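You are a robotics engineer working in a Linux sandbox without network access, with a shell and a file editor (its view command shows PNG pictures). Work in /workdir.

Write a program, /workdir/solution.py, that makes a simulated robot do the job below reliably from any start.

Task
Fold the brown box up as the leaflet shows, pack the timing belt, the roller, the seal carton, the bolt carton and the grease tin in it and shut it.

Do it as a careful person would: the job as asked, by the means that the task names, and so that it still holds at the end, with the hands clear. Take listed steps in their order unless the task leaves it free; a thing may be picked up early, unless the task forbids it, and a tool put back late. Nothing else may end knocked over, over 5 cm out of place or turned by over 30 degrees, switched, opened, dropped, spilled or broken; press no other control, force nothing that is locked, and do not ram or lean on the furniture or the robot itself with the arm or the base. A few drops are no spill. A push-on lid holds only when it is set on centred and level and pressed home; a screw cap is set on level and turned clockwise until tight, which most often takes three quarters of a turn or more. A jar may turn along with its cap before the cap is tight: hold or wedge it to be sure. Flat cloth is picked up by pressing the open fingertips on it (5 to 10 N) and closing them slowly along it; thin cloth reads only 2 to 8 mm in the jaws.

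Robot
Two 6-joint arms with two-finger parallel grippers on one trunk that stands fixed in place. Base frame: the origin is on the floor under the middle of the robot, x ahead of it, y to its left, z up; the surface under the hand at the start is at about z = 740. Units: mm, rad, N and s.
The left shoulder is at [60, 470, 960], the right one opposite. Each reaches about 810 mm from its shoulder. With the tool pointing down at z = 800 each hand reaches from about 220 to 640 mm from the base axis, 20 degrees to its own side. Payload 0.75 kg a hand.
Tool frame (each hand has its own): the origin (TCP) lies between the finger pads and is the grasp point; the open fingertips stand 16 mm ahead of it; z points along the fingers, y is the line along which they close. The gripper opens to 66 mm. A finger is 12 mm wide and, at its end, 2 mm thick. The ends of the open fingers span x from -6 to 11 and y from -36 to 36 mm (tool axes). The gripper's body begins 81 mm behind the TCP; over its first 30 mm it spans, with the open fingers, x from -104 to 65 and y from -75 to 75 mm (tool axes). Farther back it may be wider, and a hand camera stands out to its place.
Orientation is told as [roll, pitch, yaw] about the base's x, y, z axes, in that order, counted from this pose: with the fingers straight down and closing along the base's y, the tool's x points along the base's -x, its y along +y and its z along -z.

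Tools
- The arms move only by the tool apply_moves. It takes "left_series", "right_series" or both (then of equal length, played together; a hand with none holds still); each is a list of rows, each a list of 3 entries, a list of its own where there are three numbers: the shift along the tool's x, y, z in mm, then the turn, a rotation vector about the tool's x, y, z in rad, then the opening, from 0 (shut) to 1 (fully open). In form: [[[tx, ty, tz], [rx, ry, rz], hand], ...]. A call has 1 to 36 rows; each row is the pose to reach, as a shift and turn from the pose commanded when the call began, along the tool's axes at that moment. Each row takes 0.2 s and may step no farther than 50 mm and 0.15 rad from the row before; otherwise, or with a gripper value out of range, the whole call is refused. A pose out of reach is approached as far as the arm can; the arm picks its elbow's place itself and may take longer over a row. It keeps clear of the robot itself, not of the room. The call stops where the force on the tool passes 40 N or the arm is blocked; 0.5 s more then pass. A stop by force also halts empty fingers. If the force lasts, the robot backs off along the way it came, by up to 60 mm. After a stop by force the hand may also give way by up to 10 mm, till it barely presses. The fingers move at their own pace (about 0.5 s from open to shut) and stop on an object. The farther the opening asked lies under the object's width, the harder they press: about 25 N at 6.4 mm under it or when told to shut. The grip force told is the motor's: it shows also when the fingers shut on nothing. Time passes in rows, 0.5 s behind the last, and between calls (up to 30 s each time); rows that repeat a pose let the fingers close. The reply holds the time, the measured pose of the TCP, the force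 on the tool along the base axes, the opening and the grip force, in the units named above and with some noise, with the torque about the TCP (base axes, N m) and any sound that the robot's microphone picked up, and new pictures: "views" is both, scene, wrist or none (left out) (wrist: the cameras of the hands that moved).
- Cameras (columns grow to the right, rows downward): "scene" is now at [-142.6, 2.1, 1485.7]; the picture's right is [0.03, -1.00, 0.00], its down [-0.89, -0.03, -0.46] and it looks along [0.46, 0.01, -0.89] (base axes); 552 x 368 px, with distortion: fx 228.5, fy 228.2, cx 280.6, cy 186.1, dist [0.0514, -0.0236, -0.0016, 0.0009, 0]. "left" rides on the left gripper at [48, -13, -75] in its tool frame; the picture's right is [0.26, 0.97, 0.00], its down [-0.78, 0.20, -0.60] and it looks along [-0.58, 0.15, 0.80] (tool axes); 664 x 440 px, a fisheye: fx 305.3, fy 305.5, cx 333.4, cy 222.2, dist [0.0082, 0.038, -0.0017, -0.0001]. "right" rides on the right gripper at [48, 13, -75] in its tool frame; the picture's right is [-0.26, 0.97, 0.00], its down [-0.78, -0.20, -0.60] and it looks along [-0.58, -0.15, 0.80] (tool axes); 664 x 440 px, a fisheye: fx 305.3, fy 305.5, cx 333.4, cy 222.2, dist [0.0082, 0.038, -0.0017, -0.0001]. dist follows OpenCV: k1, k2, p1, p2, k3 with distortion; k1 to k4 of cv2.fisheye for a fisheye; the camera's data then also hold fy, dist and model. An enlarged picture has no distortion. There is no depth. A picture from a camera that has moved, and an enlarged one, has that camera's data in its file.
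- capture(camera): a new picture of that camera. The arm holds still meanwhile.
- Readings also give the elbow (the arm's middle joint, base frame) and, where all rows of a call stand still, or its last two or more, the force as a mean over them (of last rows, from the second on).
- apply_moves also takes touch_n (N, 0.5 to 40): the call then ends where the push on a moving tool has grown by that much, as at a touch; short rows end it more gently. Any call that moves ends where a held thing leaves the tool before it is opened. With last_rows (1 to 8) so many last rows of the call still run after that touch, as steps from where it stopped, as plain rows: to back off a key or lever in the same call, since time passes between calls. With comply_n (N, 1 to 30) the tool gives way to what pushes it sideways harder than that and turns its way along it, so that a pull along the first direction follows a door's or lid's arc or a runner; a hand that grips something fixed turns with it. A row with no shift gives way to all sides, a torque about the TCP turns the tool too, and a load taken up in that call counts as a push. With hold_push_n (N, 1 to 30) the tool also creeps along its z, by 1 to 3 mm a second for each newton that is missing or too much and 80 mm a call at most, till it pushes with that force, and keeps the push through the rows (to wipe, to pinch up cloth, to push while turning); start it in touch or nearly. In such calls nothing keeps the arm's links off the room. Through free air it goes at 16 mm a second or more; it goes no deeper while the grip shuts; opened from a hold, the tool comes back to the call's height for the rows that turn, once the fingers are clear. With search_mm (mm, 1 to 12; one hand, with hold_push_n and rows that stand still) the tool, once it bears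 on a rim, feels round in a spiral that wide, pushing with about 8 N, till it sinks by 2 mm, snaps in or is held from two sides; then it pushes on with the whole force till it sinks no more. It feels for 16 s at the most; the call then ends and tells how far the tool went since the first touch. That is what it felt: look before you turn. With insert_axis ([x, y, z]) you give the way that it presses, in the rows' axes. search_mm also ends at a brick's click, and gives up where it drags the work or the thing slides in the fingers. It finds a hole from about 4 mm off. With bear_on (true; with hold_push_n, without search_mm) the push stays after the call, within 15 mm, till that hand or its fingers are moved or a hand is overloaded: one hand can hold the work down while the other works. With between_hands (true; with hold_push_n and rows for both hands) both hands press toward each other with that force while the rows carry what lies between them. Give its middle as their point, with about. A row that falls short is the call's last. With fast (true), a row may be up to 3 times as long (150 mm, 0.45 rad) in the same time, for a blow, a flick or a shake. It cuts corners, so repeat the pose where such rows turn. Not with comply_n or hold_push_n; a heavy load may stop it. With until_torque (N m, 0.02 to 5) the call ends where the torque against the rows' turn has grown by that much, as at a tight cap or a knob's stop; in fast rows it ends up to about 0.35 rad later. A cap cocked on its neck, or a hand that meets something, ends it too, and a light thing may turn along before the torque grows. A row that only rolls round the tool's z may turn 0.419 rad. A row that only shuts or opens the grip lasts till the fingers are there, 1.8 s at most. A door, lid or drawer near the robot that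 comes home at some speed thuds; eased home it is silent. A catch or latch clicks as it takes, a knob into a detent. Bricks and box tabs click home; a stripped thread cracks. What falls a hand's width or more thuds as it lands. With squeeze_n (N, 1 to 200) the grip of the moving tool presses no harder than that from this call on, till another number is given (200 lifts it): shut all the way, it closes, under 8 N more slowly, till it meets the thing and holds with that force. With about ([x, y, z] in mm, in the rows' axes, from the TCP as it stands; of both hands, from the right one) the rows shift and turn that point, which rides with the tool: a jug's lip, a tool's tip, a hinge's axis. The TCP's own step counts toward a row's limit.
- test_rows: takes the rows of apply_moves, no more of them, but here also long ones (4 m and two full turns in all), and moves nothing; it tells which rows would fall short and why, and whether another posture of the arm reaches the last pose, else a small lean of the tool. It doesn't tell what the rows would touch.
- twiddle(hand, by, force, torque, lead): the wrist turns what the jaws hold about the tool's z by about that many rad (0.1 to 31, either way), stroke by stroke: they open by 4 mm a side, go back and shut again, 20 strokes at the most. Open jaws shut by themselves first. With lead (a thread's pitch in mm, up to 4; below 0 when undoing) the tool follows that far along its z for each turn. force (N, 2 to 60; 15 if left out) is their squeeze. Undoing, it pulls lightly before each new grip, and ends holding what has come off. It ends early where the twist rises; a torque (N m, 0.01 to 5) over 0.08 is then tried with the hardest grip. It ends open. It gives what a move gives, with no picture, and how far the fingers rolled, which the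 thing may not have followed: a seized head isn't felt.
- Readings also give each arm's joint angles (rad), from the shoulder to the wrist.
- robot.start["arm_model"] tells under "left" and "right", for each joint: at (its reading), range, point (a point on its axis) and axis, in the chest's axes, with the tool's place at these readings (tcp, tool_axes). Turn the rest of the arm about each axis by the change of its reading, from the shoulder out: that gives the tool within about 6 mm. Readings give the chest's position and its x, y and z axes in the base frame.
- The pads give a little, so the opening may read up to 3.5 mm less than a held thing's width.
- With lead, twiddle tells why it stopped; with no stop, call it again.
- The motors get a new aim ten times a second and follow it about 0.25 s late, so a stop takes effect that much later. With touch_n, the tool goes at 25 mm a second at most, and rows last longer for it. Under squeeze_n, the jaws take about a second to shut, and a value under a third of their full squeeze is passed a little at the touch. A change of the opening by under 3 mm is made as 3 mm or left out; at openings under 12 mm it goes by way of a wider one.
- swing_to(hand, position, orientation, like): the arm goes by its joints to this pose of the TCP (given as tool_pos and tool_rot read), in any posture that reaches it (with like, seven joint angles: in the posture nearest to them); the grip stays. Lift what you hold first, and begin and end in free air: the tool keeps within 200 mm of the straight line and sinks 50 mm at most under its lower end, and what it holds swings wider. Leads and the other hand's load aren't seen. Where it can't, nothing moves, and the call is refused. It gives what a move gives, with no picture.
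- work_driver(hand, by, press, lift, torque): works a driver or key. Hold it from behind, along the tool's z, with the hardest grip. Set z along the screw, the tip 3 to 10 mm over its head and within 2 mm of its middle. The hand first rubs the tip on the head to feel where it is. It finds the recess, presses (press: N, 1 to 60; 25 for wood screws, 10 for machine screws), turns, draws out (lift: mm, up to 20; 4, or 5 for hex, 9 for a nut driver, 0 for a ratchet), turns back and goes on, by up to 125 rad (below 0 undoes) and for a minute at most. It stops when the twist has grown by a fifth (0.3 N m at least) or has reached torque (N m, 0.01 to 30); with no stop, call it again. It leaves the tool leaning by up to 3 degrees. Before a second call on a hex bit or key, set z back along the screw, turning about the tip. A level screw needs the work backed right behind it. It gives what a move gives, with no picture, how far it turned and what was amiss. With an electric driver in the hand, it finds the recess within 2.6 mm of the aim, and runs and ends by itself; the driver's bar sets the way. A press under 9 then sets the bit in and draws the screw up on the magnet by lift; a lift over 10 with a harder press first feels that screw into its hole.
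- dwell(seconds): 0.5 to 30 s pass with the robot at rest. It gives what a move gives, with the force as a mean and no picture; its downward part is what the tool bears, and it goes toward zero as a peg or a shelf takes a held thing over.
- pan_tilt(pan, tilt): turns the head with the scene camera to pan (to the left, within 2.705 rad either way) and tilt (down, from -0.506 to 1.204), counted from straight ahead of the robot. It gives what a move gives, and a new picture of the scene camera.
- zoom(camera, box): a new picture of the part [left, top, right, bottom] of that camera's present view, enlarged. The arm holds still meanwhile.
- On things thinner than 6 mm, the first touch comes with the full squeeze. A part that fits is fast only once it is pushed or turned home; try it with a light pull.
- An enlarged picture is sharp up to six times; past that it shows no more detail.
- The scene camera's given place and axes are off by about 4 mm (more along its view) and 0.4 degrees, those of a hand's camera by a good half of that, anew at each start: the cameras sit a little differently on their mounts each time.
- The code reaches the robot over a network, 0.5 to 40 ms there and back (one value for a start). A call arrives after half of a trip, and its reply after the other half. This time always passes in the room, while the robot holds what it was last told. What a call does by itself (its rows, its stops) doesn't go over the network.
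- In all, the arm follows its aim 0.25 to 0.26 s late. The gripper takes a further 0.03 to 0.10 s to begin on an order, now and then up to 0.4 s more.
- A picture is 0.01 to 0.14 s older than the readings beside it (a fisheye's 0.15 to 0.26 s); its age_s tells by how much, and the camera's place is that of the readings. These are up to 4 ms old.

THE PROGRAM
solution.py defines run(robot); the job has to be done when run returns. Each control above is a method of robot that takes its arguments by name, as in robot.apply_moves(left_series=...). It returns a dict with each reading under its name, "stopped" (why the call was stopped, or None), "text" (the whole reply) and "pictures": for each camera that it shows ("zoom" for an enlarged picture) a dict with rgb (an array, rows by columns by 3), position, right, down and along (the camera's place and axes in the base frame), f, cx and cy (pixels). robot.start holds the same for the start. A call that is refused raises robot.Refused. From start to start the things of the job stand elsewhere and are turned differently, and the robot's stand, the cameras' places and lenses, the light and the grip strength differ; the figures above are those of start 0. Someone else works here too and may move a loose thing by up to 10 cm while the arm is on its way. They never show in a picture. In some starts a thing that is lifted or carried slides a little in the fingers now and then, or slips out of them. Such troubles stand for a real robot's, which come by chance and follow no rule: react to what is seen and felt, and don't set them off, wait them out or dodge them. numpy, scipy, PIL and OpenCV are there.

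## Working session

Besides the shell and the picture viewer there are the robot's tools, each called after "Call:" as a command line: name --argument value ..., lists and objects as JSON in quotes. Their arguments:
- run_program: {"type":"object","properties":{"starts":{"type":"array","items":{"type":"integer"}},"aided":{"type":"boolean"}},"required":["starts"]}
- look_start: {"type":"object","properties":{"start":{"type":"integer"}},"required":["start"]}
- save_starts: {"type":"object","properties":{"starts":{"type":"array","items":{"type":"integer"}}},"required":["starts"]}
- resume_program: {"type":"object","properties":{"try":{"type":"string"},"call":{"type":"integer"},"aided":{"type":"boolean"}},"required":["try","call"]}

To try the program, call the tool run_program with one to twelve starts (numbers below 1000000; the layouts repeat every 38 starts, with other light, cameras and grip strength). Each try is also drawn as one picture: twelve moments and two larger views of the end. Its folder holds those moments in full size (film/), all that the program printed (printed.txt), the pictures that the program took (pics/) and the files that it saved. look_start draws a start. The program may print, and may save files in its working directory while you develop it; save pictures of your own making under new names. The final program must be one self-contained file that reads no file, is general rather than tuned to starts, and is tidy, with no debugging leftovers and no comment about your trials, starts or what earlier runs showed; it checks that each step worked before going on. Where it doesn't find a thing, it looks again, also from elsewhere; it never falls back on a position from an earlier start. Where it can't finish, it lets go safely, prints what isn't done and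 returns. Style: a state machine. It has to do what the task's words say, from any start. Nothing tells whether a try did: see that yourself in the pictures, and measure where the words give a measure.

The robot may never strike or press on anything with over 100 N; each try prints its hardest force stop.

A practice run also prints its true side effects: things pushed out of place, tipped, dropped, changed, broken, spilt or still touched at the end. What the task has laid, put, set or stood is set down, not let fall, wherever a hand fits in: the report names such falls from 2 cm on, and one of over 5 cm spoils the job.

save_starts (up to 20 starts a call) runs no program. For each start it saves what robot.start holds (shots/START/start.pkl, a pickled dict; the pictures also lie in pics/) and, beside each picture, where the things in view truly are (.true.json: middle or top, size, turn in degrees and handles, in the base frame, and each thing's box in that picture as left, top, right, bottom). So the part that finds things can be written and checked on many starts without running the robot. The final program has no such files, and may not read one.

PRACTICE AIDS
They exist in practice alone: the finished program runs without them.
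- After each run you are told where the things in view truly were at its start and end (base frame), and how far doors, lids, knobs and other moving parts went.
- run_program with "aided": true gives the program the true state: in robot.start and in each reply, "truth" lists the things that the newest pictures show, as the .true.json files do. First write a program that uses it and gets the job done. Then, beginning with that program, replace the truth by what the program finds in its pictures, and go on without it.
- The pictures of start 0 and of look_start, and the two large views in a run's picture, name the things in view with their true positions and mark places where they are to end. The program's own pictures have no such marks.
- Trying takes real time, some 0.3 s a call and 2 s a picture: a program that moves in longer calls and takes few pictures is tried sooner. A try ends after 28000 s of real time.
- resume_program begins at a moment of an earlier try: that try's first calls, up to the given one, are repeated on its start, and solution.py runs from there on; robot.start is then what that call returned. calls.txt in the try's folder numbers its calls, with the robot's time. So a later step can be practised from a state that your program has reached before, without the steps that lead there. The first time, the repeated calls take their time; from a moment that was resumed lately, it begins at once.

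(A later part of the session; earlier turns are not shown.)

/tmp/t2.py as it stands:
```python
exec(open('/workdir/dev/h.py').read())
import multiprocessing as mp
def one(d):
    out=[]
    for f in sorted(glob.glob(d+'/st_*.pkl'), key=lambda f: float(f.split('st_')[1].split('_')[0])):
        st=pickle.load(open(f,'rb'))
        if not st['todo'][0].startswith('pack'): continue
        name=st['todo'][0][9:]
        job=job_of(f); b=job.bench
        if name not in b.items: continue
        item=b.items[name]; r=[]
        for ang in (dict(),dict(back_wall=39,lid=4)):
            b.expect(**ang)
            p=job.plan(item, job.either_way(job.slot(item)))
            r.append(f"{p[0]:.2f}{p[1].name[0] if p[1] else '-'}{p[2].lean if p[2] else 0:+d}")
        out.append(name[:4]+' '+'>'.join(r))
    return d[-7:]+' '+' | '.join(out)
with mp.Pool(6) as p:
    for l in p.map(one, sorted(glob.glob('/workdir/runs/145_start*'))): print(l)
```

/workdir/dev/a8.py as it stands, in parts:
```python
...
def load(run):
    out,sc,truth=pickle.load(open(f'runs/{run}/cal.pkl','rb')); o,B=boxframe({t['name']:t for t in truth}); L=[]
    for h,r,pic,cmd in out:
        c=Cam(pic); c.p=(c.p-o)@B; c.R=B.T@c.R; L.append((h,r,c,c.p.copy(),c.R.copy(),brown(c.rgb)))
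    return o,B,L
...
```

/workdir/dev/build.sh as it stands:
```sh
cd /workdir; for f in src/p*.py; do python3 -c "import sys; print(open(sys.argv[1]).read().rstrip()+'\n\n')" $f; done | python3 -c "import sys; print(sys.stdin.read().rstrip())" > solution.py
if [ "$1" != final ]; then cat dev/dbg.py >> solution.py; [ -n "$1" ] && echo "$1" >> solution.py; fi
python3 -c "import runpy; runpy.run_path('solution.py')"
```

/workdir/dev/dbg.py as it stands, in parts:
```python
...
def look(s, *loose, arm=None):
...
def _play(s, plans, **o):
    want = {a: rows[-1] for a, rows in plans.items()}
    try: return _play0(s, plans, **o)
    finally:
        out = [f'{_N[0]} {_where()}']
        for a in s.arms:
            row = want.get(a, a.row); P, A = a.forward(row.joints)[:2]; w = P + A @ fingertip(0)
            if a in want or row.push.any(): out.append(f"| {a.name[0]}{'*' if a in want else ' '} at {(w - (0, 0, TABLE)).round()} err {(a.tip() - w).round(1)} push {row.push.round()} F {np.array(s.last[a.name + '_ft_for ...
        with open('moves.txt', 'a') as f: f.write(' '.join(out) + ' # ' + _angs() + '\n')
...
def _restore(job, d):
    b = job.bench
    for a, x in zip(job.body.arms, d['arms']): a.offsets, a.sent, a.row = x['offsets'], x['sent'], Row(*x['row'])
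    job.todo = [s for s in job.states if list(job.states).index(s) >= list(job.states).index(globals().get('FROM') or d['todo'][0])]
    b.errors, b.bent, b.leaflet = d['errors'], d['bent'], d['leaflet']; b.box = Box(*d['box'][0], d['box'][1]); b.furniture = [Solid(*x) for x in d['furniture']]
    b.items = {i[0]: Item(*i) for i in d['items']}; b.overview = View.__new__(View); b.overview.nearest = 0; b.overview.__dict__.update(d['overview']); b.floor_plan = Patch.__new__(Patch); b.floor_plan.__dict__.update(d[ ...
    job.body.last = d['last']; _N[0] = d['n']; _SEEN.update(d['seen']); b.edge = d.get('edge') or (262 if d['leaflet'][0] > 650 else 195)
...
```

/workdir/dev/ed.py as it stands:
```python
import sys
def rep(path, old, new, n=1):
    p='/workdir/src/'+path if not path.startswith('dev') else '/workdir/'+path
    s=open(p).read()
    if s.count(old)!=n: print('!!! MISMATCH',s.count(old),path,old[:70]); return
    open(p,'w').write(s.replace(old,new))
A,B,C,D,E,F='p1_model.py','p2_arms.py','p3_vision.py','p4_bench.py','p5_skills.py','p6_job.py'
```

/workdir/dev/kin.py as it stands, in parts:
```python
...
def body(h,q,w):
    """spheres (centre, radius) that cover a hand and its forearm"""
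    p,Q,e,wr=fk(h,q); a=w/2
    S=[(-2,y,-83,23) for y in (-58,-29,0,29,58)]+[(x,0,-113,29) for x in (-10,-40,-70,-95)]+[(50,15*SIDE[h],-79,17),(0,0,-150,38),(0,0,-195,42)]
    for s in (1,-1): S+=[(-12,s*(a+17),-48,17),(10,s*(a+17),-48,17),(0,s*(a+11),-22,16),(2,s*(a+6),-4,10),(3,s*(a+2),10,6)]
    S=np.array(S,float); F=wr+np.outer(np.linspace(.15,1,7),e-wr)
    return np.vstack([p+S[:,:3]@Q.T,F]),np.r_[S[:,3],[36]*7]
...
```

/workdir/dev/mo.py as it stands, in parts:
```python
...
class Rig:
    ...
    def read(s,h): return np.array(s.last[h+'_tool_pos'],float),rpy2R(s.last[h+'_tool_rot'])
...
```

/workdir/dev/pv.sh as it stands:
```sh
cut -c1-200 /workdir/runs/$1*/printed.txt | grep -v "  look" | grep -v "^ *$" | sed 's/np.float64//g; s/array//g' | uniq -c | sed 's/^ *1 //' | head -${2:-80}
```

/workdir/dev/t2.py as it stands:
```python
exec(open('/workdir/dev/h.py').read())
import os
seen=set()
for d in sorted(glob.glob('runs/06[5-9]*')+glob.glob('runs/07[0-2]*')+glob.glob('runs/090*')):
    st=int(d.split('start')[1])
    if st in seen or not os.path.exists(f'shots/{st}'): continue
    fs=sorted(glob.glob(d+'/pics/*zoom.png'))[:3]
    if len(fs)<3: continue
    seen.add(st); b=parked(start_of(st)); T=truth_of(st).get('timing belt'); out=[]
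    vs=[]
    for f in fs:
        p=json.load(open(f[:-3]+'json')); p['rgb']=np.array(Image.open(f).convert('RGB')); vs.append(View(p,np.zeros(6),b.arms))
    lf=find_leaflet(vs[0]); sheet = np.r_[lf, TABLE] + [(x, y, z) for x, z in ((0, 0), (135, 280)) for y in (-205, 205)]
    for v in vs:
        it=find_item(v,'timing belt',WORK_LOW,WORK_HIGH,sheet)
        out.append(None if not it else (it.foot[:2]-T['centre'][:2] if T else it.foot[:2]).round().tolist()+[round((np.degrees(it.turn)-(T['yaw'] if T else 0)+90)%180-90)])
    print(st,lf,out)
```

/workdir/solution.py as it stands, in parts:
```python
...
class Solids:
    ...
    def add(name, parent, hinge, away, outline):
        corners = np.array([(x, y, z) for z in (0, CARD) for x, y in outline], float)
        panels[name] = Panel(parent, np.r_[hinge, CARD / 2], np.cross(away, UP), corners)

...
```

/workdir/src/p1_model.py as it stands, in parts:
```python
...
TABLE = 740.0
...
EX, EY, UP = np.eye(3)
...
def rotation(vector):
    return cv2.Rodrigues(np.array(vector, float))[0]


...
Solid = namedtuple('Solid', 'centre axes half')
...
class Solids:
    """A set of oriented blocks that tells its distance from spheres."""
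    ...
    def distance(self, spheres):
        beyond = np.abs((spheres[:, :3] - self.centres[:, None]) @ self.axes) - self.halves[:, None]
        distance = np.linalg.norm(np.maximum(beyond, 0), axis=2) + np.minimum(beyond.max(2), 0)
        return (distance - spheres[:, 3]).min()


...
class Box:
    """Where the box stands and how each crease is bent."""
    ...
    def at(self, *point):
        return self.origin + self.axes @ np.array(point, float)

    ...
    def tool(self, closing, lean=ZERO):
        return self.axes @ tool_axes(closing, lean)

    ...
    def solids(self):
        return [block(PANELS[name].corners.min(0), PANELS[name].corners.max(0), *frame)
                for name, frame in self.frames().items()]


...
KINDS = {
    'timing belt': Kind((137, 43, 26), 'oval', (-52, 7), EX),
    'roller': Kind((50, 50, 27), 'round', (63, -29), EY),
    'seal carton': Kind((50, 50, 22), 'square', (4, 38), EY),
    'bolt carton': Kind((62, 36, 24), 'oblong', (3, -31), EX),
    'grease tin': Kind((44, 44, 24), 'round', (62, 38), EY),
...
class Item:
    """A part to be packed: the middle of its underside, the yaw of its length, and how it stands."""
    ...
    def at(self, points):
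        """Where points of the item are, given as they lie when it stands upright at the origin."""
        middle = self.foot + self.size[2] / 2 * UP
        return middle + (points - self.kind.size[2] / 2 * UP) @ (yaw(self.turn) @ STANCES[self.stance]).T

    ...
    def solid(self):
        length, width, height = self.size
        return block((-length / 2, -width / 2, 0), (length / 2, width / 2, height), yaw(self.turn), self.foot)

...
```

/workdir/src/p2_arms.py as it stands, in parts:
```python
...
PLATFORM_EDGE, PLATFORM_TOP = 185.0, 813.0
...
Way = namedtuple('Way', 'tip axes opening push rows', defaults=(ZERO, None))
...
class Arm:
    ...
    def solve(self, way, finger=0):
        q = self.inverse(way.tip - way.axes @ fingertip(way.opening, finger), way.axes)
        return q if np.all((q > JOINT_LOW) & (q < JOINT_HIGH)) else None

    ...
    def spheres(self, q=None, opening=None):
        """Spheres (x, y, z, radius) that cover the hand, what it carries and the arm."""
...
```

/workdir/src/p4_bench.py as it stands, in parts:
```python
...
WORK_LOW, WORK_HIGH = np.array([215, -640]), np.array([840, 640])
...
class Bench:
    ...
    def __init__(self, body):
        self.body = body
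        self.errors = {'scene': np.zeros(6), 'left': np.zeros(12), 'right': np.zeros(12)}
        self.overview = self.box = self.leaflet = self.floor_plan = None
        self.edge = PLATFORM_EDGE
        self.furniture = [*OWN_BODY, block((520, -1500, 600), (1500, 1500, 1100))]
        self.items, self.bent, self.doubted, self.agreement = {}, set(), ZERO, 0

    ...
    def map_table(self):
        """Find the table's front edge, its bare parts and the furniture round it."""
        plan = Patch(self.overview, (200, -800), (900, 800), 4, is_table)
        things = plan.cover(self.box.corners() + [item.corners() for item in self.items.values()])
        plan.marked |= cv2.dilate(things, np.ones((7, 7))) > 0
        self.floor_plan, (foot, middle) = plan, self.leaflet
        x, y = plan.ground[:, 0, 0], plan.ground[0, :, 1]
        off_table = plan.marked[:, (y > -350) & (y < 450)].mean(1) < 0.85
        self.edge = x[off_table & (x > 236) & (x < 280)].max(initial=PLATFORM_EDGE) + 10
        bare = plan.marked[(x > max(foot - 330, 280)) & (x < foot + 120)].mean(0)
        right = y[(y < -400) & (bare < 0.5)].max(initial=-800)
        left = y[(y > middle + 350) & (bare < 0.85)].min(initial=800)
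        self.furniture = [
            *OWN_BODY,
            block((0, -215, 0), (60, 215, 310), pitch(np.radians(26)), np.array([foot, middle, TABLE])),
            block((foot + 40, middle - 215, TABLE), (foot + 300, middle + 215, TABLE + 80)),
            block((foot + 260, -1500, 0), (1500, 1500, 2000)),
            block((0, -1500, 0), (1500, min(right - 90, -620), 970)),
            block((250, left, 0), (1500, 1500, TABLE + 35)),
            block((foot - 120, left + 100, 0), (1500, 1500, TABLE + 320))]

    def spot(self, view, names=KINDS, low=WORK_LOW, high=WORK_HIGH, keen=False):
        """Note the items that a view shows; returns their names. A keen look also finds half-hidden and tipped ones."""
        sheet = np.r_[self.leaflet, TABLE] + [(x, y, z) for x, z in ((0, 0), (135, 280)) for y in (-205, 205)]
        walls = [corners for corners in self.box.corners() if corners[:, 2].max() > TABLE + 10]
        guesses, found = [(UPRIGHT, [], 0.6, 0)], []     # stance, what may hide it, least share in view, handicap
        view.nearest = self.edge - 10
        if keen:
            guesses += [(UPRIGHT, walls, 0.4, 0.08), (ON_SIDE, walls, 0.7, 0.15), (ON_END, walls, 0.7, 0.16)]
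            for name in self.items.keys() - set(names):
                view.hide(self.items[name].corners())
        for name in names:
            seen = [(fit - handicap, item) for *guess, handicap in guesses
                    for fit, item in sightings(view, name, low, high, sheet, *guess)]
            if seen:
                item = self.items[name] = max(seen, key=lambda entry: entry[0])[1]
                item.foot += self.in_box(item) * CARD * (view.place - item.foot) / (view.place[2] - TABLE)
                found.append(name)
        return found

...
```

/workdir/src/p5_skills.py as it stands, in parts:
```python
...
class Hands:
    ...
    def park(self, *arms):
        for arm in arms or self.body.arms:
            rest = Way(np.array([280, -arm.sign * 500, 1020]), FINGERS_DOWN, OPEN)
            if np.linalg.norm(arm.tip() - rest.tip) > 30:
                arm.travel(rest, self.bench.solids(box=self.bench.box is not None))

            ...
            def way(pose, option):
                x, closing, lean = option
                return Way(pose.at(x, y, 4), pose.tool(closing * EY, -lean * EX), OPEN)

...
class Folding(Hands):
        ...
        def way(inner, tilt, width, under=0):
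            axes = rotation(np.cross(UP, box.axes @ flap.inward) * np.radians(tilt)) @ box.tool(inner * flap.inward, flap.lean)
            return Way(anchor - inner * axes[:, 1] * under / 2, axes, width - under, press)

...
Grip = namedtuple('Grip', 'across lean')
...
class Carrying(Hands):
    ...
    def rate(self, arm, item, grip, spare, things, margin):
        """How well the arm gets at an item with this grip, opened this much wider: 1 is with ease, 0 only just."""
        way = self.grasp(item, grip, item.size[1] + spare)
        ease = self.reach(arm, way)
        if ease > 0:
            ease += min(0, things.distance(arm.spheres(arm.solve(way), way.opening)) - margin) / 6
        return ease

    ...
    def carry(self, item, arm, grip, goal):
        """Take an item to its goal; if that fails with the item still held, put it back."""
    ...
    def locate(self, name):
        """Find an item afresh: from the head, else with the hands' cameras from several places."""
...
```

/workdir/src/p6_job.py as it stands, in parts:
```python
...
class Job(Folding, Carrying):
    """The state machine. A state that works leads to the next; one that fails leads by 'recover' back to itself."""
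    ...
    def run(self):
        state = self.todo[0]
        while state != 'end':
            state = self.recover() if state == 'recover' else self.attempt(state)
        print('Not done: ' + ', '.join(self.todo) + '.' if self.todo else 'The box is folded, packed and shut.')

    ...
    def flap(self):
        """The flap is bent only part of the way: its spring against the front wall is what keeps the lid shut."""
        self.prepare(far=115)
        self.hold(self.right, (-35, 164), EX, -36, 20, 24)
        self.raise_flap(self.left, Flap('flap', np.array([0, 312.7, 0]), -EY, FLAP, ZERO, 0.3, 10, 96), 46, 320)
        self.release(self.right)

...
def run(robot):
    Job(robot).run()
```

```bash
cd /workdir && for s in 92 96; do grep -B2 -A4 "not in the fingers" runs/152_start$s/printed.txt | grep -E "spot|Failed" | cut -c1-110; done; sh dev/build.sh final; python3 -m pyflakes solution.py 2>&1 | head; awk 'length>125' solution.py | wc -l; awk '{if(length>m)m=length} END{print m}' solution.py; python3 - <<'EOF'
import ast,re,collections
s=open('/workdir/solution.py').read(); t=ast.parse(s)
names=set()
for n in ast.walk(t):
    if isinstance(n,(ast.FunctionDef,ast.ClassDef)): names.add(n.name)
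for n in t.body:
    if isinstance(n,ast.Assign):
        for x in n.targets:
            for y in ast.walk(x):
                if isinstance(y,ast.Name): names.add(y.id)
    if isinstance(n,(ast.Import,ast.ImportFrom)):
        for a in n.names: names.add(a.asname or a.name)
print([n for n in names if len(re.findall(r'\b'+re.escape(n)+r'\b',s))<2])
print(re.findall(r'.*(?:open\(|truth|pickle|print\().*',s))
EOF
head -40 solution.py; wc solution.py
```

```text
  spot lK grease tin [560.6 501.1 740. ] [-6.4  2.1  6. ]
Failed to pack the grease tin: the grease tin is not in the fingers.
  spot sK grease tin [550.4 585.4 740. ] [-6.6  3.4  9. ]
  spot lK bolt carton [471.6 262.6 740. ] [ 0.6 -2.4 -0. ]
Failed to raise the far side: the bolt carton is not in the fingers.
  spot sK bolt carton [546.6 258.5 740. ] [ 0.6 -2.5 -0.8]
python3.13: No module named pyflakes
5
134
['squeeze']
["        print('Not done: ' + ', '.join(self.todo) + '.' if self.todo else 'The box is folded, packed and shut.')", "            print(f'Failed to {state}: {trouble}.')", "                print(f'Failed to clear the hands: {trouble}.')"]
"""Fold a die-cut box with two arms, pack five parts into it and shut it.

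Lengths are in mm and forces in N; hinge angles and leans are in degrees, joint angles and yaws in rad.
The box frame has its origin on the table under the middle of the box floor, with Y toward the lid.
"Far" and "near" are the box's +X and -X sides.
"""
from collections import Counter, namedtuple
from functools import partial
from itertools import product

import cv2
import numpy as np
from scipy.ndimage import gaussian_filter1d
from scipy.spatial.transform import Rotation

TABLE = 740.0
ZERO = np.zeros(3)
EX, EY, UP = np.eye(3)


class Trouble(Exception):
    """A step did not work; the state machine clears the hands and tries it again."""


# ------------------------------------------------------------------------------------------- geometry

def unit(v):
    return np.asarray(v, float) / np.linalg.norm(v)


def rotation(vector):
    return cv2.Rodrigues(np.array(vector, float))[0]


def rotation_vector(matrix):
    return cv2.Rodrigues(np.array(matrix, float))[0].ravel()


def roll(a):
    c, s = np.cos(a), np.sin(a)
  2183  13316 109562 solution.py
```

```bash
cd /workdir && awk 'length>125 {print FILENAME": "FNR": "$0}' src/p*.py; grep -n "def squeeze" -B1 -A2 src/p2_arms.py; grep "^== pack" runs/152_start101/printed.txt runs/152_start95/printed.txt runs/152_start98/printed.txt; cat > dev/x3.py <<'EOF'
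def EXP(job):
    b = job.bench
    job.park(); b.look()
    for name, spot in HIDE.items():
        item = job.locate(name)
        for dy in range(0, 80, 6):
            goals = lambda grip: [(0, Item(name, b.box.at(spot[0], spot[1] + dy, 0), t)) for t in np.radians(np.arange(0, 360, 30))]
            rating, *how = Carrying_plan(job, item, goals)
            if rating > 0.3: break
        print('hide', name, dy, rating)
        before = item.foot.copy()
        job.carry(item, *how); job.park()
        b.items[name].foot = before
    Job.run(job)
def Carrying_plan(job, item, goals):
    bench, best = job.bench, (0, None, None, None)
    things = Solids([*bench.box.solids()[1:], *(o.solid() for o in bench.items.values() if o is not item)])
    for across, lean in product(range(90, 450, {'round': 90, 'square': 90}.get(item.kind.shape, 180)), (0, 20, -20, 30, -30, 40, -40)):
        grip = Grip(across, lean); r = job.rate(job.left, item, grip, 14, things, 2)
        for _, goal in goals(grip) if r > best[0] else ():
            both = min(r, job.rate(job.left, goal, grip, 8, things, 4))
            if both > best[0]: best = both, job.left, grip, goal
    return best
EOF
sh dev/build.sh "MAX_FAIL=12;RUN='152';HIDE={'seal carton':(0,262),'bolt carton':(150,250)};exec(open('/workdir/dev/x3.py').read())"
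```

```text
src/p5_skills.py: 45:             ways = [Way(tip, arm.axes, opening, rows=3), Way(tip + way_out * max(20, TABLE + 90 - tip[2]), arm.axes, opening)]
src/p5_skills.py: 158:             axes = rotation(np.cross(UP, box.axes @ flap.inward) * np.radians(tilt)) @ box.tool(inner * flap.inward, flap.lean)
src/p5_skills.py: 263:             tip = root + 45 * along - (1.5 + 4.2 * abs(s) + 2 * max(0, -c)) * normal - np.interp(angle, (40, 140), (0, 4)) * UP
src/p5_skills.py: 501:     return any(np.all((flat > np.subtract(low, margin)) & (flat < np.add(high, margin)), axis=1).any() for low, high in areas)
src/p5_skills.py: 648:         ways = product(np.degrees(item.turn) + np.array([90, 270]), [45]) if item.tipped else product(range(0, 360, 15), (25, 50, 90))
98-    @property
99:    def squeeze(self):
100-        return self.body.last[f'{self.name}_grasp_force']
101-
runs/152_start101/printed.txt:== pack the timing belt @call 754 t=1412
runs/152_start101/printed.txt:== pack the roller @call 777 t=1450
runs/152_start101/printed.txt:== pack the roller @call 792 t=1467
runs/152_start101/printed.txt:== pack the seal carton @call 814 t=1499
runs/152_start101/printed.txt:== pack the bolt carton @call 837 t=1532
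runs/152_start101/printed.txt:== pack the grease tin @call 859 t=1566
runs/152_start95/printed.txt:== pack the timing belt @call 821 t=1566
runs/152_start95/printed.txt:== pack the roller @call 843 t=1595
runs/152_start95/printed.txt:== pack the seal carton @call 865 t=1627
runs/152_start95/printed.txt:== pack the bolt carton @call 887 t=1660
runs/152_start95/printed.txt:== pack the grease tin @call 910 t=1697
runs/152_start98/printed.txt:== pack the timing belt @call 767 t=1466
runs/152_start98/printed.txt:== pack the roller @call 790 t=1506
runs/152_start98/printed.txt:== pack the seal carton @call 812 t=1538
runs/152_start98/printed.txt:== pack the bolt carton @call 834 t=1573
runs/152_start98/printed.txt:== pack the grease tin @call 856 t=1608
```

Call:
resume_program --try "152_start95" --call 865 --aided true

```text
start 95: the program ran to its end; ended at 1984 s after 192 calls; force stops 0; side effects: ff scrap was pushed out of place; picture: runs/153_start95/film.png
truly, at the start (base frame, mm): brown box middle [328.0, -68.0, 741.0], turned 25.0 degrees; timing belt middle [495.0, -430.0, 753.0], turned -20.0 degrees; brown box inside top [327.0, -67.0, 743.0], turned 25.0 degrees; roller middle [358.0, -466.0, 753.0], turned -18.0 degrees; seal carton middle [400.0, 382.0, 751.0], turned 116.0 degrees; bolt carton middle [616.0, 185.0, 752.0], turned -31.0 degrees; grease tin middle [496.0, 230.0, 752.0], turned 154.0 degrees; brown box front wall middle [377.0, -173.0, 741.0], turned to -0.0 degrees (shut 90.0, open 0.0); brown box wall top middle [388.0, -198.0, 741.0], turned to -0.0 degrees (shut 90.0, open 0.0); brown box inner wall middle [400.0, -222.0, 741.0], turned to -0.0 degrees (shut 90.0, open 0.0); brown box right lid wing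 middle [336.0, 189.0, 741.0], turned to 0.0 degrees (shut 90.0, open 0.0); brown box right front ear middle [491.0, -121.0, 741.0], turned to -0.0 degrees (shut 90.0, open 0.0); brown box right back ear middle [393.0, 89.0, 741.0], turned to 0.0 degrees (shut 90.0, open 0.0); brown box left front ear middle [264.0, -228.0, 741.0], turned to -0.0 degrees (shut 90.0, open 0.0); brown box lid middle [232.0, 137.0, 741.0], turned to -0.0 degrees (shut 90.0, open 0.0); brown box back wall middle [279.0, 37.0, 741.0], turned to -0.0 degrees (shut 90.0, open 0.0)
truly, at the end (base frame, mm): brown box middle [362.0, -77.0, 741.0], turned 0.0 degrees; brown box inside top [362.0, -75.0, 743.0], turned 0.0 degrees; grease tin middle [423.0, -37.0, 755.0], turned -26.0 degrees; scrap tray middle [439.0, 604.0, 753.0], turned -89.0 degrees; vice jaw middle [183.0, -830.0, 950.0], slid to -0.0 (shut 0.0, open 80.0); brown box wall top middle [362.0, -165.0, 789.0], turned to 93.9 degrees (shut 90.0, open 0.0); brown box front wall middle [362.0, -169.0, 766.0], turned to 89.4 degrees (shut 90.0, open 0.0); brown box inner wall middle [362.0, -162.0, 765.0], turned to 85.3 degrees (shut 90.0, open 0.0); brown box lid flap middle [362.0, -157.0, 769.0], turned to 86.8 degrees (shut 90.0, open 0.0)
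truly, parts that move: brown box front wall turns from 90 (shut) to 0 (open) degrees: -0 at the start, -0.2 to 90.5 on the way, 89.4 at the end; brown box wall top turns from 90 (shut) to 0 (open) degrees: -0 at the start, -0 to 97.3 on the way, 93.9 at the end; brown box inner wall turns from 90 (shut) to 0 (open) degrees: -0 at the start, -0 to 109.6 on the way, 85.3 at the end; brown box right lid wing turns from 90 (shut) to 0 (open) degrees: 0 at the start, 0 to 158.3 on the way, 88.7 at the end; brown box right front ear turns from 90 (shut) to 0 (open) degrees: -0 at the start, -75.5 to 147.1 on the way, 89.6 at the end; brown box right back ear turns from 90 (shut) to 0 (open) degrees: 0 at the start, -75.5 to 157 on the way, 89.4 at the end; brown box left front ear turns from 90 (shut) to 0 (open) degrees: -0 at the start, -69 to 148 on the way, 89.6 at the end; brown box lid turns from 90 (shut) to 0 (open) degrees: -0 at the start, -0.3 to 92.8 on the way, 92.8 at the end
```

```bash
cd /workdir && cut -c1-175 runs/153_start95/printed.txt | grep -v "^ *$" | sed 's/np.float64//g; s/array//g' | head -70
```

```text
restored /workdir/runs/152_start95/st_1626.7_276.pkl 1626.7
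  look0[866] s q=0.99 at [384.7 -18.3   1.1] err [2.1 3.3 0.2]
  spot sK seal carton [398.4 383.3 740. ] [-1.6  1.3  0.4]
hide seal carton 0 1.0
  anchor[868] left err [-0.7  1.4  6.2] -> [-0.6  1.1  6.1] other [-0.2  1.   1.4] -> [-0.7  0.9  1.4] F [ 2. -0.  0.] -> [1. 0. 0.] w 66.0 dt 1.0 _anchor:2309 travel:545 pick
  spot lK seal carton [399.5 385.6 740. ] [-0.5  3.6  0.5]
  spot sK bolt carton [580.3 345.9 740. ] [-1.7  2.9  0.2]
hide bolt carton 0 1.0
  spot lK bolt carton [581.3 349.  740. ] [-0.7  6.  -0.3]
== pack the seal carton @call 901 t=1688
  look1[902] s q=0.95 at [369.7 -69.8   1.8] err [2.3 3.8 0.9]
  spot sK seal carton [442.7 621.8 740. ] [ 62.7 382.8  44.2]
  plan[903] ('seal carton', 0, None, None, None)
  plan[903] ('seal carton', 0, None, None, None)
  tug[909] [442.7 621.8 740. ]
  look2[911] s q=0.99 at [369.7 -70.3   1.4] err [2.3 3.3 0.5]
  spot sK seal carton MISSING ([380.0, 239.0, 751.0], 0)
  spot sK seal carton MISSING ([380.0, 239.0, 751.0], 0)
  spot sK seal carton MISSING ([380.0, 239.0, 751.0], 0)
  spot sK seal carton MISSING ([380.0, 239.0, 751.0], 0)
  spot lK seal carton [381.1 242.5 740. ] [1.1 3.5 0.7]
  plan[920] ('seal carton', (0.61), 'left', (360, 30), ([372.8, -32.2, 743. ]))
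  spot lK seal carton [380.3 242.5 740. ] [0.3 3.5 0.3]
  look3[939] s q=0.99 at [369.8 -70.4   1.3] err [2.4 3.2 0.4]
  spot sK seal carton [373.  -33.4 743. ] [ 1.   2.6 -0.6]
== pack the bolt carton @call 941 t=1764
  look4[942] s q=0.99 at [369.8 -70.4   1.2] err [2.4 3.2 0.3]
  spot sK bolt carton MISSING ([529.0, 230.0, 752.0], 0)
  spot sK bolt carton MISSING ([529.0, 230.0, 752.0], 0)
  spot sK bolt carton MISSING ([529.0, 230.0, 752.0], 0)
  spot sK bolt carton MISSING ([529.0, 230.0, 752.0], 0)
  spot lK bolt carton MISSING ([529.0, 230.0, 752.0], 0)
  spot lK bolt carton MISSING ([529.0, 230.0, 752.0], 0)
  spot lK bolt carton MISSING ([529.0, 230.0, 752.0], 0)
  spot lK bolt carton [529.6 234.  740. ] [0.6 4.  1.8]
  plan[960] ('bolt carton', (0.57), 'left', (90, -40), ([ 373.4, -101.3,  743. ]))
  spot lK bolt carton [528.8 237.8 740. ] [-0.2  7.8  1.4]
  look5[978] s q=0.99 at [369.7 -70.3   1.2] err [2.5 3.3 0.5]
  spot sK bolt carton [ 374.6 -106.   743. ] [ 3.6  2.  -0.8]
== pack the grease tin @call 980 t=1848
  look6[981] s q=0.99 at [369.7 -70.3   1.2] err [2.5 3.3 0.4]
  spot sK grease tin [499.2 386.8 740. ] [-2.8  1.8 26. ]
  plan[982] ('grease tin', (0.37), 'left', (90, 30), ([430.9, -31. , 743. ]))
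  spot lK grease tin [501.  389.8 740. ] [-1.   4.8 26. ]
  look7[1001] s q=0.99 at [369.8 -70.4   1.2] err [2.6 3.2 0.4]
  spot sK grease tin [430.  -30.8 743. ] [ 2.   3.2 25. ]
== shut the box @call 1003 t=1886
  look8[1004] s q=0.99 at [369.8 -70.3   1.1] err [2.6 3.3 0.4] bw=24/25 l=6/6
  anchor[1005] right err [-2.5  1.   2.1] -> [-2.6  0.7  2.1] other [ 1.4 -0.3  3.4] -> [ 1.2 -0.3  3.3] F [3. 0. 1.] -> [4. 1. 1.] w 66.0 dt 0.9 _anchor:2309 travel:545 appro
  spread[1011] w=14.8 fw=89 wt=94 iw=85 bw=25 fs=90 ffe=90 fbe=87 nfe=90
  look9[1012] s q=0.99 at [370.4 -70.8   1.1] err [2.6 3.2 0.5]
  spread[1018] w=14.8 fw=89 wt=94 iw=85 bw=24 fs=90 ffe=90 ns=90 nfe=90 nbe=89
  look10[1019] s q=0.99 at [364.7 -72.1   0.2] err [2.9 3.3 0.3]
  swing_lid[1032] w=0.0 bw=90 l=67 flap=52 fs=90 fbe=90 fwg=89 ns=90 nbe=90 nw=89
  look11[1033] s q=0.97 at [364.7 -71.8   0.2] err [2.9 3.2 0.2] l=67/67
  tuck_flap[1053] w=48.0 fw=89 wt=94 iw=85 bw=87 l=93 flap=87 ffe=90 fbe=89 nfe=90
  look12[1057] s q=0.97 at [364.5 -73.    0.3] err [2.7 3.  0.3] l=90/93 flap=63/87
The box is folded, packed and shut.
final fw=89 wt=94 iw=85 flap=87 nfe=90
```

```bash
cd /workdir && grep -n "^def sightings" -A62 src/p3_vision.py; grep -n "^class Patch" -A32 src/p3_vision.py; ls runs/153_start95/pics | head -12 | tr '\n' ' '
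```

```text
338:def sightings(view, name, low, high, screen, stance, walls, least):
339-    """Places in a part of the table where an item may be standing this way, each with how well it fits.
340-
341-    Pictures on the `screen` don't count. The `walls` may hide the item, but the `least` share of it must show.
342-    """
343-    if stance == ON_END and KINDS[name].shape != 'oblong':
344-        return
345-    mark, shadow = (MARKS if stance == UPRIGHT else TIPPED_MARKS)[name], view.flatten(screen)
346-    wide = item_patch(view, np.subtract(low, 60), np.add(high, 60), 2, mark, ())
347-    area, reach = np.sort(np.ptp(mark.corners, axis=0))[1:].prod(), 0.9 * KINDS[name].size[0] + 15
348-    for blob in wide.blobs(0.25 * area):
349-        middle = wide.ground[blob].mean(0)[:2]
350-        if blob.sum() * 4 > 4 * area or outside(shadow[hull(shadow)], middle) < 0:
351-            continue
352-        patch = item_patch(view, middle - reach, middle + reach, 1, mark, walls)
353-        shape = max(patch.blobs(0), key=np.sum, default=None)
354-        if shape is None or (shape & patch.marked).sum() < 0.55 * (shape & patch.known).sum():
355-            continue
356-        patch.marked, patch.known = shape, patch.known | shape
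357-        patch.votes = patch.vote()
358-        item, common, in_view = fit_item(patch, name, stance, mark, middle)
359-        top = grid(item.foot - 15, item.foot + 15, 2) + item.size[2] * UP
360-        labelled = not mark.label or mark.label(*tints(view.sample(view.pixels(top))[0])).mean() > 0.3
361-        if common > 0.72 and in_view > least and labelled and np.all((item.foot[:2] > low) & (item.foot[:2] < high)):
362-            yield common, item
363-
364-
365-def find_leaflet(view):
366-    """The leaflet's foot line: its x and the y of its middle."""
367-    patch = Patch(view, (400, -450), (800, 450), 2, is_paper)
368-    patch.marked = cv2.morphologyEx(np.uint8(patch.marked), cv2.MORPH_OPEN, np.ones((3, 3))) > 0
369-    blob = max(patch.blobs(20000), key=np.sum, default=None)
370-    if blob is None:
371-        raise Trouble('the leaflet is not in view')
372-    points = patch.ground[blob]
373-    foot = np.percentile(points[:, 0], 1) - 2
374-    ends = points[abs(points[:, 0] - foot - 20) < 4, 1]
375-    return np.array([foot, (ends.min() + ends.max()) / 2])
376-
377-
189:class Patch:
190-    """A piece of the table as one view shows it: +1 where a colour is, -1 where it is not, 0 where hidden."""
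191-
192-    def __init__(self, view, low, high, step, test):
193-        self.view, self.step, self.ground = view, step, grid(low, high, step)
194-        colours, free = view.sample(view.pixels(self.ground))
195-        tint = tints(colours)
196-        self.marked = test(*tint)
197-        self.known = free & view.shows(self.ground) & (self.marked | (tint[0] > 0.4))
198-        self.marked &= self.known
199-        self.votes = self.vote()
200-
201-    def vote(self):
202-        return cv2.GaussianBlur(np.float32(2 * self.marked - 1) * self.known, (0, 0), 1.2) * self.step ** 2
203-
204-    def cover(self, bodies):
205-        cover = np.zeros(self.known.shape, np.uint8)
206-        for corners in bodies:
207-            cells = (self.view.flatten(corners) - self.ground[0, 0, :2])[:, ::-1] / self.step
208-            cv2.fillConvexPoly(cover, cv2.convexHull(np.int32(cells * 16)), 1, shift=4)
209-        return cover
210-
211-    def score(self, bodies):
212-        return self.votes[self.cover(bodies) > 0].sum()
213-
214-    def agreement(self, bodies):
215-        """The share of the bodies' outline and of the colour near it that is common to both, and the share in view."""
216-        cover = self.cover(bodies)
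217-        near = cv2.dilate(cover, np.ones((1 + 2 * round(12 / self.step),) * 2, np.uint8)) > 0
218-        seen = (cover > 0) & self.known
219-        return (seen & self.marked).sum() / max(1, (seen | near & self.marked).sum()), seen.sum() / max(1, cover.sum())
220-
221-    def blobs(self, smallest):
1006_zoom.json 1006_zoom.png 1007_zoom.json 1007_zoom.png 1009_zoom.json 1009_zoom.png 1010_zoom.json 1010_zoom.png 1011_zoom.json 1011_zoom.png 1012_zoom.json 1012_zoom.png 
```

```bash
cd /workdir && ls runs/153_start95/pics | grep png | sort -n | head -16 | tr '\n' ' '; sed -n 1,6p runs/153_start95/calls.txt | cut -c1-150; grep -n "zoom" runs/153_start95/calls.txt | awk -F: '{print $2":"$3}' | awk '$1+0>=895 && $1+0<=925' | cut -c1-120
```

```text
931_zoom.png 932_zoom.png 935_left.png 949_zoom.png 951_left.png 968_zoom.png 969_zoom.png 977_zoom.png 978_zoom.png 979_zoom.png 980_zoom.png 981_zoom.png 984_left.png 988_left.png 1006_zoom.png 1007_zoom.png 1 0.8 s apply_moves
2 1.5 s swing_to
3 5.8 s apply_moves
4 6.6 s swing_to
5 11.8 s apply_moves
6 12.9 s pan_tilt
902 1688.0 s zoom:
903 1688.1 s zoom:
911 1702.9 s zoom:
912 1703.0 s zoom:
913 1703.2 s zoom:
914 1703.3 s zoom:
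915 1703.4 s zoom:
```

```bash
cd /workdir && python3 -c "
from PIL import Image
a=Image.open('runs/153_start95/pics/969_zoom.png'); b=Image.open('runs/153_start95/pics/979_zoom.png')
o=Image.new('RGB',(a.width+b.width,max(a.height,b.height))); o.paste(a,(0,0)); o.paste(b,(a.width,0)); o.save('dev/o.png')"; grep -n "^MARKS" -B4 -A22 src/p3_vision.py
```

```text
43-
44-
45-# The part of an item that is told by its colour, and the colour of a band round it.
46-Mark = namedtuple('Mark', 'test corners label', defaults=(None,))
47:MARKS = {
48-    'timing belt': Mark(is_black, prism('oval', 137, 43, 0, 26), is_paper),
49-    'roller': Mark(is_green, prism('round', 35, 35, 26, 27)),
50-    'seal carton': Mark(is_red, prism('square', 50, 50, 0, 22)),
51-    'bolt carton': Mark(is_yellow, prism('oblong', 62, 36, 0, 24)),
52-    'grease tin': Mark(is_green, prism('round', 44, 44, 16, 24)),
53-}
54-TIPPED_MARKS = {**MARKS, 'timing belt': Mark(is_paper, prism('oblong', 56, 1, 0, 26) + 21 * EY)}
55-
56-
57-class View:
58-    """A picture with its camera, in colours relative to the table's. `arm` is the one that carries the camera."""
59-
60-    def __init__(self, picture, errors, arms, arm=None):
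61-        self.arm, self.name, self.nearest = arm, arm.name if arm else 'scene', 0
62-        self.focal = np.array([picture['f'], picture.get('fy', picture['f'])])
63-        self.centre, self.lens = np.array([picture['cx'], picture['cy']]), picture.get('dist', np.zeros(5))
64-        u, _, v = np.linalg.svd(np.column_stack([picture['right'], picture['down'], picture['along']]))
65-        self.given = np.array(picture['position'], float), u @ v
66-        if arm:
67-            self.joints = arm.joints() - arm.offsets
68-            place, axes = arm.forward(self.joints)[:2]
69-            self.given = (self.given[0] - place) @ axes, axes.T @ self.given[1]
```

View /workdir/dev/o.png

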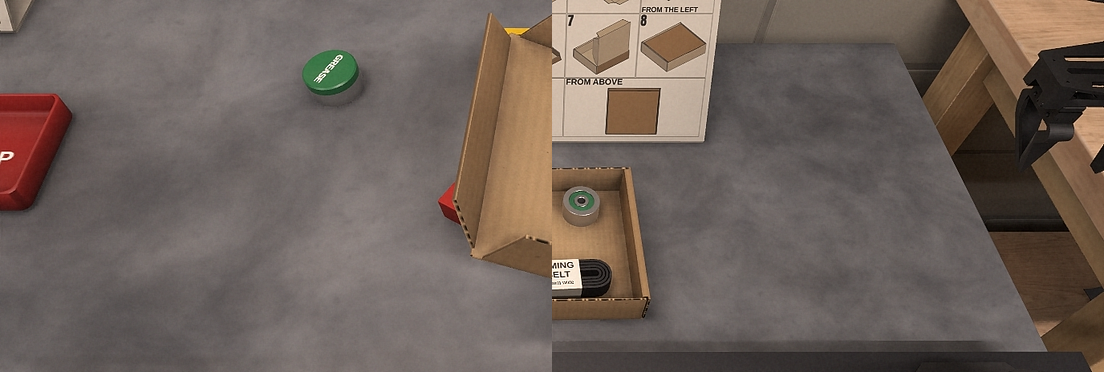

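```bash
cd /workdir && python3 - <<'EOF'
import glob,re,pickle,json,numpy as np
for d in sorted(glob.glob('runs/15[12]_start*'))+sorted(glob.glob('runs/145_start*')):
    fs=sorted(glob.glob(d+'/st_*.pkl'), key=lambda f: float(f.split('st_')[1].split('_')[0]))
    st=pickle.load(open(fs[2],'rb')); last=pickle.load(open(fs[-1],'rb'))
    f=st['furniture'][-2]; c,h=[x for x in f if np.shape(x)==(3,)][:2]
    t=last['seen'].get('scrap tray')
    print(d[5:], 'left', round(c[1]-h[1]), 'leaflet', st['leaflet'].round(), 'tray', t and (t['centre'][:2], t['size']), 'items', max(round(i[1][1]) for i in st['items']))
EOF
```

```text
151_start83 left 648 leaflet [568.  15.] tray ([425.0, 710.0], [130.0, 100.0, 26.0]) items 338
151_start84 left 740 leaflet [660. 119.] tray ([525.0, 810.0], [130.0, 100.0, 26.0]) items 470
151_start86 left 548 leaflet [ 574. -120.] tray ([425.0, 610.0], [130.0, 100.0, 26.0]) items 296
151_start87 left 700 leaflet [660.  37.] tray ([525.0, 760.0], [130.0, 100.0, 26.0]) items 471
151_start90 left 592 leaflet [628. -65.] tray ([475.0, 660.0], [130.0, 100.0, 26.0]) items 325
151_start91 left 648 leaflet [674.  29.] tray ([525.0, 710.0], [130.0, 100.0, 26.0]) items 374
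152_start100 left 648 leaflet [568. -83.] tray ([425.0, 710.0], [130.0, 100.0, 26.0]) items 390
152_start101 left 536 leaflet [ 624. -160.] tray ([475.0, 610.0], [130.0, 100.0, 26.0]) items 260
152_start114 left 596 leaflet [636.   1.] tray ([475.0, 660.0], [130.0, 100.0, 26.0]) items 382
152_start115 left 640 leaflet [618.  -9.] tray ([475.0, 710.0], [130.0, 100.0, 26.0]) items 388
152_start92 left 748 leaflet [672. 112.] tray ([525.0, 810.0], [130.0, 100.0, 26.0]) items 502
152_start93 left 752 leaflet [682.  60.] tray ([525.0, 810.0], [130.0, 100.0, 26.0]) items 491
152_start94 left 596 leaflet [536. -61.] tray ([375.0, 660.0], [130.0, 100.0, 26.0]) items 364
152_start95 left 596 leaflet [568. -77.] tray ([425.0, 660.0], [130.0, 100.0, 26.0]) items 385
152_start96 left 596 leaflet [586. -73.] tray ([425.0, 660.0], [130.0, 100.0, 26.0]) items 338
152_start97 left 592 leaflet [624. -54.] tray ([475.0, 660.0], [130.0, 100.0, 26.0]) items 299
152_start98 left 692 leaflet [684.  21.] tray ([525.0, 760.0], [130.0, 100.0, 26.0]) items 507
152_start99 left 744 leaflet [664.  45.] tray ([525.0, 810.0], [130.0, 100.0, 26.0]) items 528
145_start48 left 548 leaflet [ 574. -119.] tray ([425.0, 610.0], [130.0, 100.0, 26.0]) items 297
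145_start57 left 596 leaflet [568. -77.] tray ([425.0, 660.0], [130.0, 100.0, 26.0]) items 385
145_start58 left 592 leaflet [584. -74.] tray ([425.0, 660.0], [130.0, 100.0, 26.0]) items 338
145_start59 left 588 leaflet [624. -56.] tray ([475.0, 660.0], [130.0, 100.0, 26.0]) items 297
145_start62 left 648 leaflet [566. -85.] tray ([425.0, 710.0], [130.0, 100.0, 26.0]) items 388
145_start76 left 596 leaflet [636.   1.] tray ([475.0, 660.0], [130.0, 100.0, 26.0]) items 383
145_start77 left 640 leaflet [618.  -7.] tray ([475.0, 710.0], [130.0, 100.0, 26.0]) items 389
145_start78 left 596 leaflet [670. -50.] tray ([525.0, 660.0], [130.0, 100.0, 26.0]) items 350
145_start79 left 700 leaflet [670.  28.] tray ([525.0, 760.0], [130.0, 100.0, 26.0]) items 410
145_start80 left 644 leaflet [608. -33.] tray ([475.0, 710.0], [130.0, 100.0, 26.0]) items 445
145_start81 left 648 leaflet [530. -24.] tray ([375.0, 710.0], [130.0, 100.0, 26.0]) items 358
145_start82 left 748 leaflet [672. 121.] tray ([525.0, 810.0], [130.0, 100.0, 26.0]) items 466
```

```bash
cd /workdir && python3 - <<'EOF'
exec(open('/workdir/dev/ed.py').read())
rep(D, "        self.edge = PLATFORM_EDGE\n", "        self.edge, self.clutter = PLATFORM_EDGE, WORK_HIGH[1]     # the table's front edge; where its bare part ends in y\n")
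rep(D, "        left = y[(y > middle + 350)", "        self.clutter = left = y[(y > middle + 350)")
rep(D, "def spot(self, view, names=KINDS, low=WORK_LOW, high=WORK_HIGH, keen=False):", "def spot(self, view, names=KINDS, low=WORK_LOW, high=(WORK_HIGH[0], np.inf), keen=False):")
rep(D, "        view.nearest = self.edge - 10\n", "        view.nearest, high = self.edge - 10, (high[0], min(high[1], self.clutter))\n")
rep(E, """            ease += min(0, things.distance(arm.spheres(arm.solve(way), way.opening)) - margin) / 6
""", """            hand = arm.spheres(arm.solve(way), way.opening)
            ease += min(0, *(things.distance(hand + (0, 0, z, 0)) - margin for z in (0, 40, 80))) / 6
""")
rep(B, """    @property
    def squeeze(self):
        return self.body.last[f'{self.name}_grasp_force']

""", "")
rep('dev/dbg.py', "g {a.squeeze:.0f}", "g {s.last[a.name + '_grasp_force']:.0f}")
rep('dev/dbg.py', "b.errors, b.bent, b.leaflet = d['errors'], d['bent'], d['leaflet']; b.box = Box(*d['box'][0], d['box'][1]); b.furniture = [Solid(*x) for x in d['furniture']]", "b.errors, b.bent, b.leaflet = d['errors'], d['bent'], d['leaflet']; b.box = Box(*d['box'][0], d['box'][1]); b.furniture = [Solid(*x) for x in d['furniture']]; b.clutter = (b.furniture[-2].centre - b.furniture[-2].half)[1]")
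rep(E, """            ways = [Way(tip, arm.axes, opening, rows=3), Way(tip + way_out * max(20, TABLE + 90 - tip[2]), arm.axes, opening)]
""", """            clear = tip + way_out * max(20, TABLE + 90 - tip[2])
            ways = [Way(tip, arm.axes, opening, rows=3), Way(clear, arm.axes, opening)]
""")
rep(E, """            axes = rotation(np.cross(UP, box.axes @ flap.inward) * np.radians(tilt)) @ box.tool(inner * flap.inward, flap.lean)
""", """            tilting = rotation(np.cross(UP, box.axes @ flap.inward) * np.radians(tilt))
            axes = tilting @ box.tool(inner * flap.inward, flap.lean)
""")
rep(E, """            tip = root + 45 * along - (1.5 + 4.2 * abs(s) + 2 * max(0, -c)) * normal - np.interp(angle, (40, 140), (0, 4)) * UP
""", """            behind, below = 1.5 + 4.2 * abs(s) + 2 * max(0, -c), np.interp(angle, (40, 140), (0, 4))
            tip = root + 45 * along - behind * normal - below * UP
""")
rep(E, """    return any(np.all((flat > np.subtract(low, margin)) & (flat < np.add(high, margin)), axis=1).any() for low, high in areas)
""", """    return any(((flat + margin > low) & (flat - margin < high)).all(1).any() for low, high in areas)
""")
rep(E, """        ways = product(np.degrees(item.turn) + np.array([90, 270]), [45]) if item.tipped else product(range(0, 360, 15), (25, 50, 90))
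""", """        sideways = np.degrees(item.turn) + np.array([90, 270])
        ways = product(sideways, [45]) if item.tipped else product(range(0, 360, 15), (25, 50, 90))
""")
EOF
grep -n "\.spot(" src/*.py | cut -c1-170; sh dev/build.sh final; cat dev/v2.py | head -5; python3 /tmp/t2.py | cut -c1-150; grep -n "def route" -A36 src/p2_arms.py; grep -n "def clearance" -A16 src/p2_arms.py
```

```text
src/p4_bench.py:106:                found = self.spot(self.zoom_table(low, high), missing, keen=keen)
src/p5_skills.py:589:        found = bench.spot(bench.wrist(arm), [item.name], item.foot[:2] - 110, item.foot[:2] + 110, keen=True)
src/p5_skills.py:706:                found = bench.spot(bench.wrist(arm), [name], keen=True)
src/p6_job.py:95:            bench.spot(bench.look())
import pickle,glob,time,sys,json
exec(''.join(open(f).read()+'\n\n' for f in sorted(glob.glob('/workdir/src/p*.py'))))
np.set_printoptions(precision=1,suppress=True,linewidth=200)
poses=np.load('/workdir/dev/poses.npy')
class Refused(Exception): pass
start48 timi 0.48r-20>0.48r-20 | roll 0.90r+20>0.90r+20 | seal 0.37l+30>0.37l+30 | bolt 0.85l+30>0.85l+30 | grea 0.20l-40>0.20l-40
start57 timi 1.00r+0>1.00r+0 | roll 0.91r+10>0.91r+10 | seal 0.95l+10>0.95l+10 | bolt 0.85l+30>0.85l+30 | grea 0.81l+30>0.81l+30
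start58 timi 0.95r+10>0.95r+10 | roll 0.91r+10>0.91r+10 | seal 0.95l+10>0.95l+10 | bolt 0.84l+30>0.84l+30 | grea 0.48l-40>0.48l-40
start59 timi 0.91r+10>0.91r+10 | roll 0.90r+20>0.90r+20 | seal 0.95l+10>0.95l+10 | bolt 0.74l+20>0.74l+20 | grea 0.32l-40>0.32l-40
start62 timi 1.00r+0>1.00r+0 | roll 0.91r+10>0.91r+10 | seal 0.95l+10>0.95l+10 | bolt 0.73l+20>0.73l+20 | bolt 0.68l-20>0.68l-20 | grea 0.81l+30>0.81l
start76 timi 1.00r+0>1.00r+0 | roll 0.80r-40>0.80r-40 | seal 0.95l+10>0.95l+10 | bolt 0.85l+30>0.85l+30 | grea 0.80l+30>0.80l+30
start77 timi 1.00r+0>1.00r+0 | roll 0.91r+10>0.91r+10 | seal 0.95l+10>0.95l+10 | bolt 0.00-+0>0.00-+0 | grea 0.80l+30>0.80l+30
start78 timi 1.00r+0>1.00r+0 | roll 0.92r+10>0.92r+10 | seal 0.95l+10>0.95l+10 | bolt 0.85l+30>0.85l+30 | grea 0.81l+30>0.81l+30
start79 timi 1.00r+0>1.00r+0 | timi 1.00r+0>1.00r+0 | roll 0.93r+10>0.93r+10 | seal 0.68l+30>0.68l+30 | bolt 0.84l+30>0.84l+30 | grea 0.79l+30>0.79l+3
start80 timi 0.88r+20>0.88r+20 | roll 0.92r+10>0.92r+10 | seal 0.95l+10>0.95l+10 | bolt 0.85l+30>0.85l+30 | grea 0.80l+30>0.80l+30
start81 timi 1.00r+0>1.00r+0 | roll 0.94r+10>0.94r+10 | seal 0.95l+10>0.95l+10 | bolt 0.85l+30>0.85l+30 | grea 0.80l+30>0.80l+30
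start82 timi 1.00r+0>1.00r+0 | roll 0.90r+20>0.90r+20 | seal 0.95l+10>0.95l+10 | bolt 0.60l+30>0.60l+30 | grea 0.85l+30>0.85l+30
179:    def route(self, goal, opening, solids, margin):
180-        """Joint angles to pass on a free way to `goal`, found by growing a tree from each end."""
181-        start, random = self.row.joints, np.random.default_rng(0)
182-        ends = [(q, self.clearance(q, opening, solids)) for q in (start, goal)]
183-
184-        def free(a, b):
185-            return all(self.clearance(q, opening, solids)
186-                       > min(margin, *(room - 2 + 20 * np.abs(q - end)[:3].sum() for end, room in ends))
187-                       for q in random.permutation(self.between(a, b, 2)))
188-
189-        if free(start, goal):
190-            return [goal]
191-        trees = [[start]], [[goal]]
192-        for n in range(500):
193-            spread = min(1.0, 0.15 + n / 120)
194-            q = start + np.clip(random.uniform(-0.3, 1.3), 0, 1) * (goal - start)
195-            q = q + spread * random.normal((-0.1, -0.3, 0, 0, 0, 0), (0.25, 0.2, 0.25, 0.3, 0.3, 0.4))
196-            q = np.clip(q, JOINT_LOW + 0.12, JOINT_HIGH - 0.05)
197-            if self.clearance(q, opening, solids) < margin / 2:
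198-                continue
199-            joined = []
200-            for tree in trees:
201-                nearest = min(tree, key=lambda path: np.abs(path[-1] - q) @ (3, 3, 3, 1, 1, 0.5))
202-                branch = next((path for path in (tree[0], nearest) if free(path[-1], q)), None)
203-                if branch:
204-                    tree.append(branch + [q])
205-                    joined.append(tree[-1])
206-            if len(joined) == 2:
207-                return joined[0][1:] + joined[1][-2::-1]
208-        raise Trouble(f'no free way for the {self.name} hand')
209-
210-    # ---- moving
211-
212-    def move(self, *ways, finger=0, step=25, turn=0.1, **options):
213-        if not self.body.play({self: self.line(ways, finger, step, turn)}, **options):
214-            self.body.play({self: self.line(ways[-1:], finger, step, turn)}, **options)
215-
160:    def clearance(self, q, opening, solids):
161-        spheres = self.spheres(q, opening)
162-        return min(solids.distance(spheres), sphere_gap(spheres, self.other.spheres()))
163-
164-    def ease(self, ways, solids, finger=0, room=20):
165-        """How far a run of poses keeps from the joints' limits and from obstacles: 1 is ample, 0 is not at all."""
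166-        limits, free, before = 1.0, 1.0, None
167-        for way in ways:
168-            q = self.solve(way, finger)
169-            if q is None or (before is not None and np.abs(q - before).max() > 2):
170-                return -9.0
171-            limits = min(limits, min(*(q - JOINT_LOW), *(JOINT_HIGH - q), q[2] - JOINT_LOW[2] - 0.15) / 0.3)
172-            free, before = min(free, self.clearance(q, way.opening, solids) / room), q
173-        return 0.9 * min(limits, free) + 0.1 * max(limits, free)
174-
175-    def between(self, a, b, fine=1):
176-        stride = np.linalg.norm(self.forward(a)[0] - self.forward(b)[0])
```

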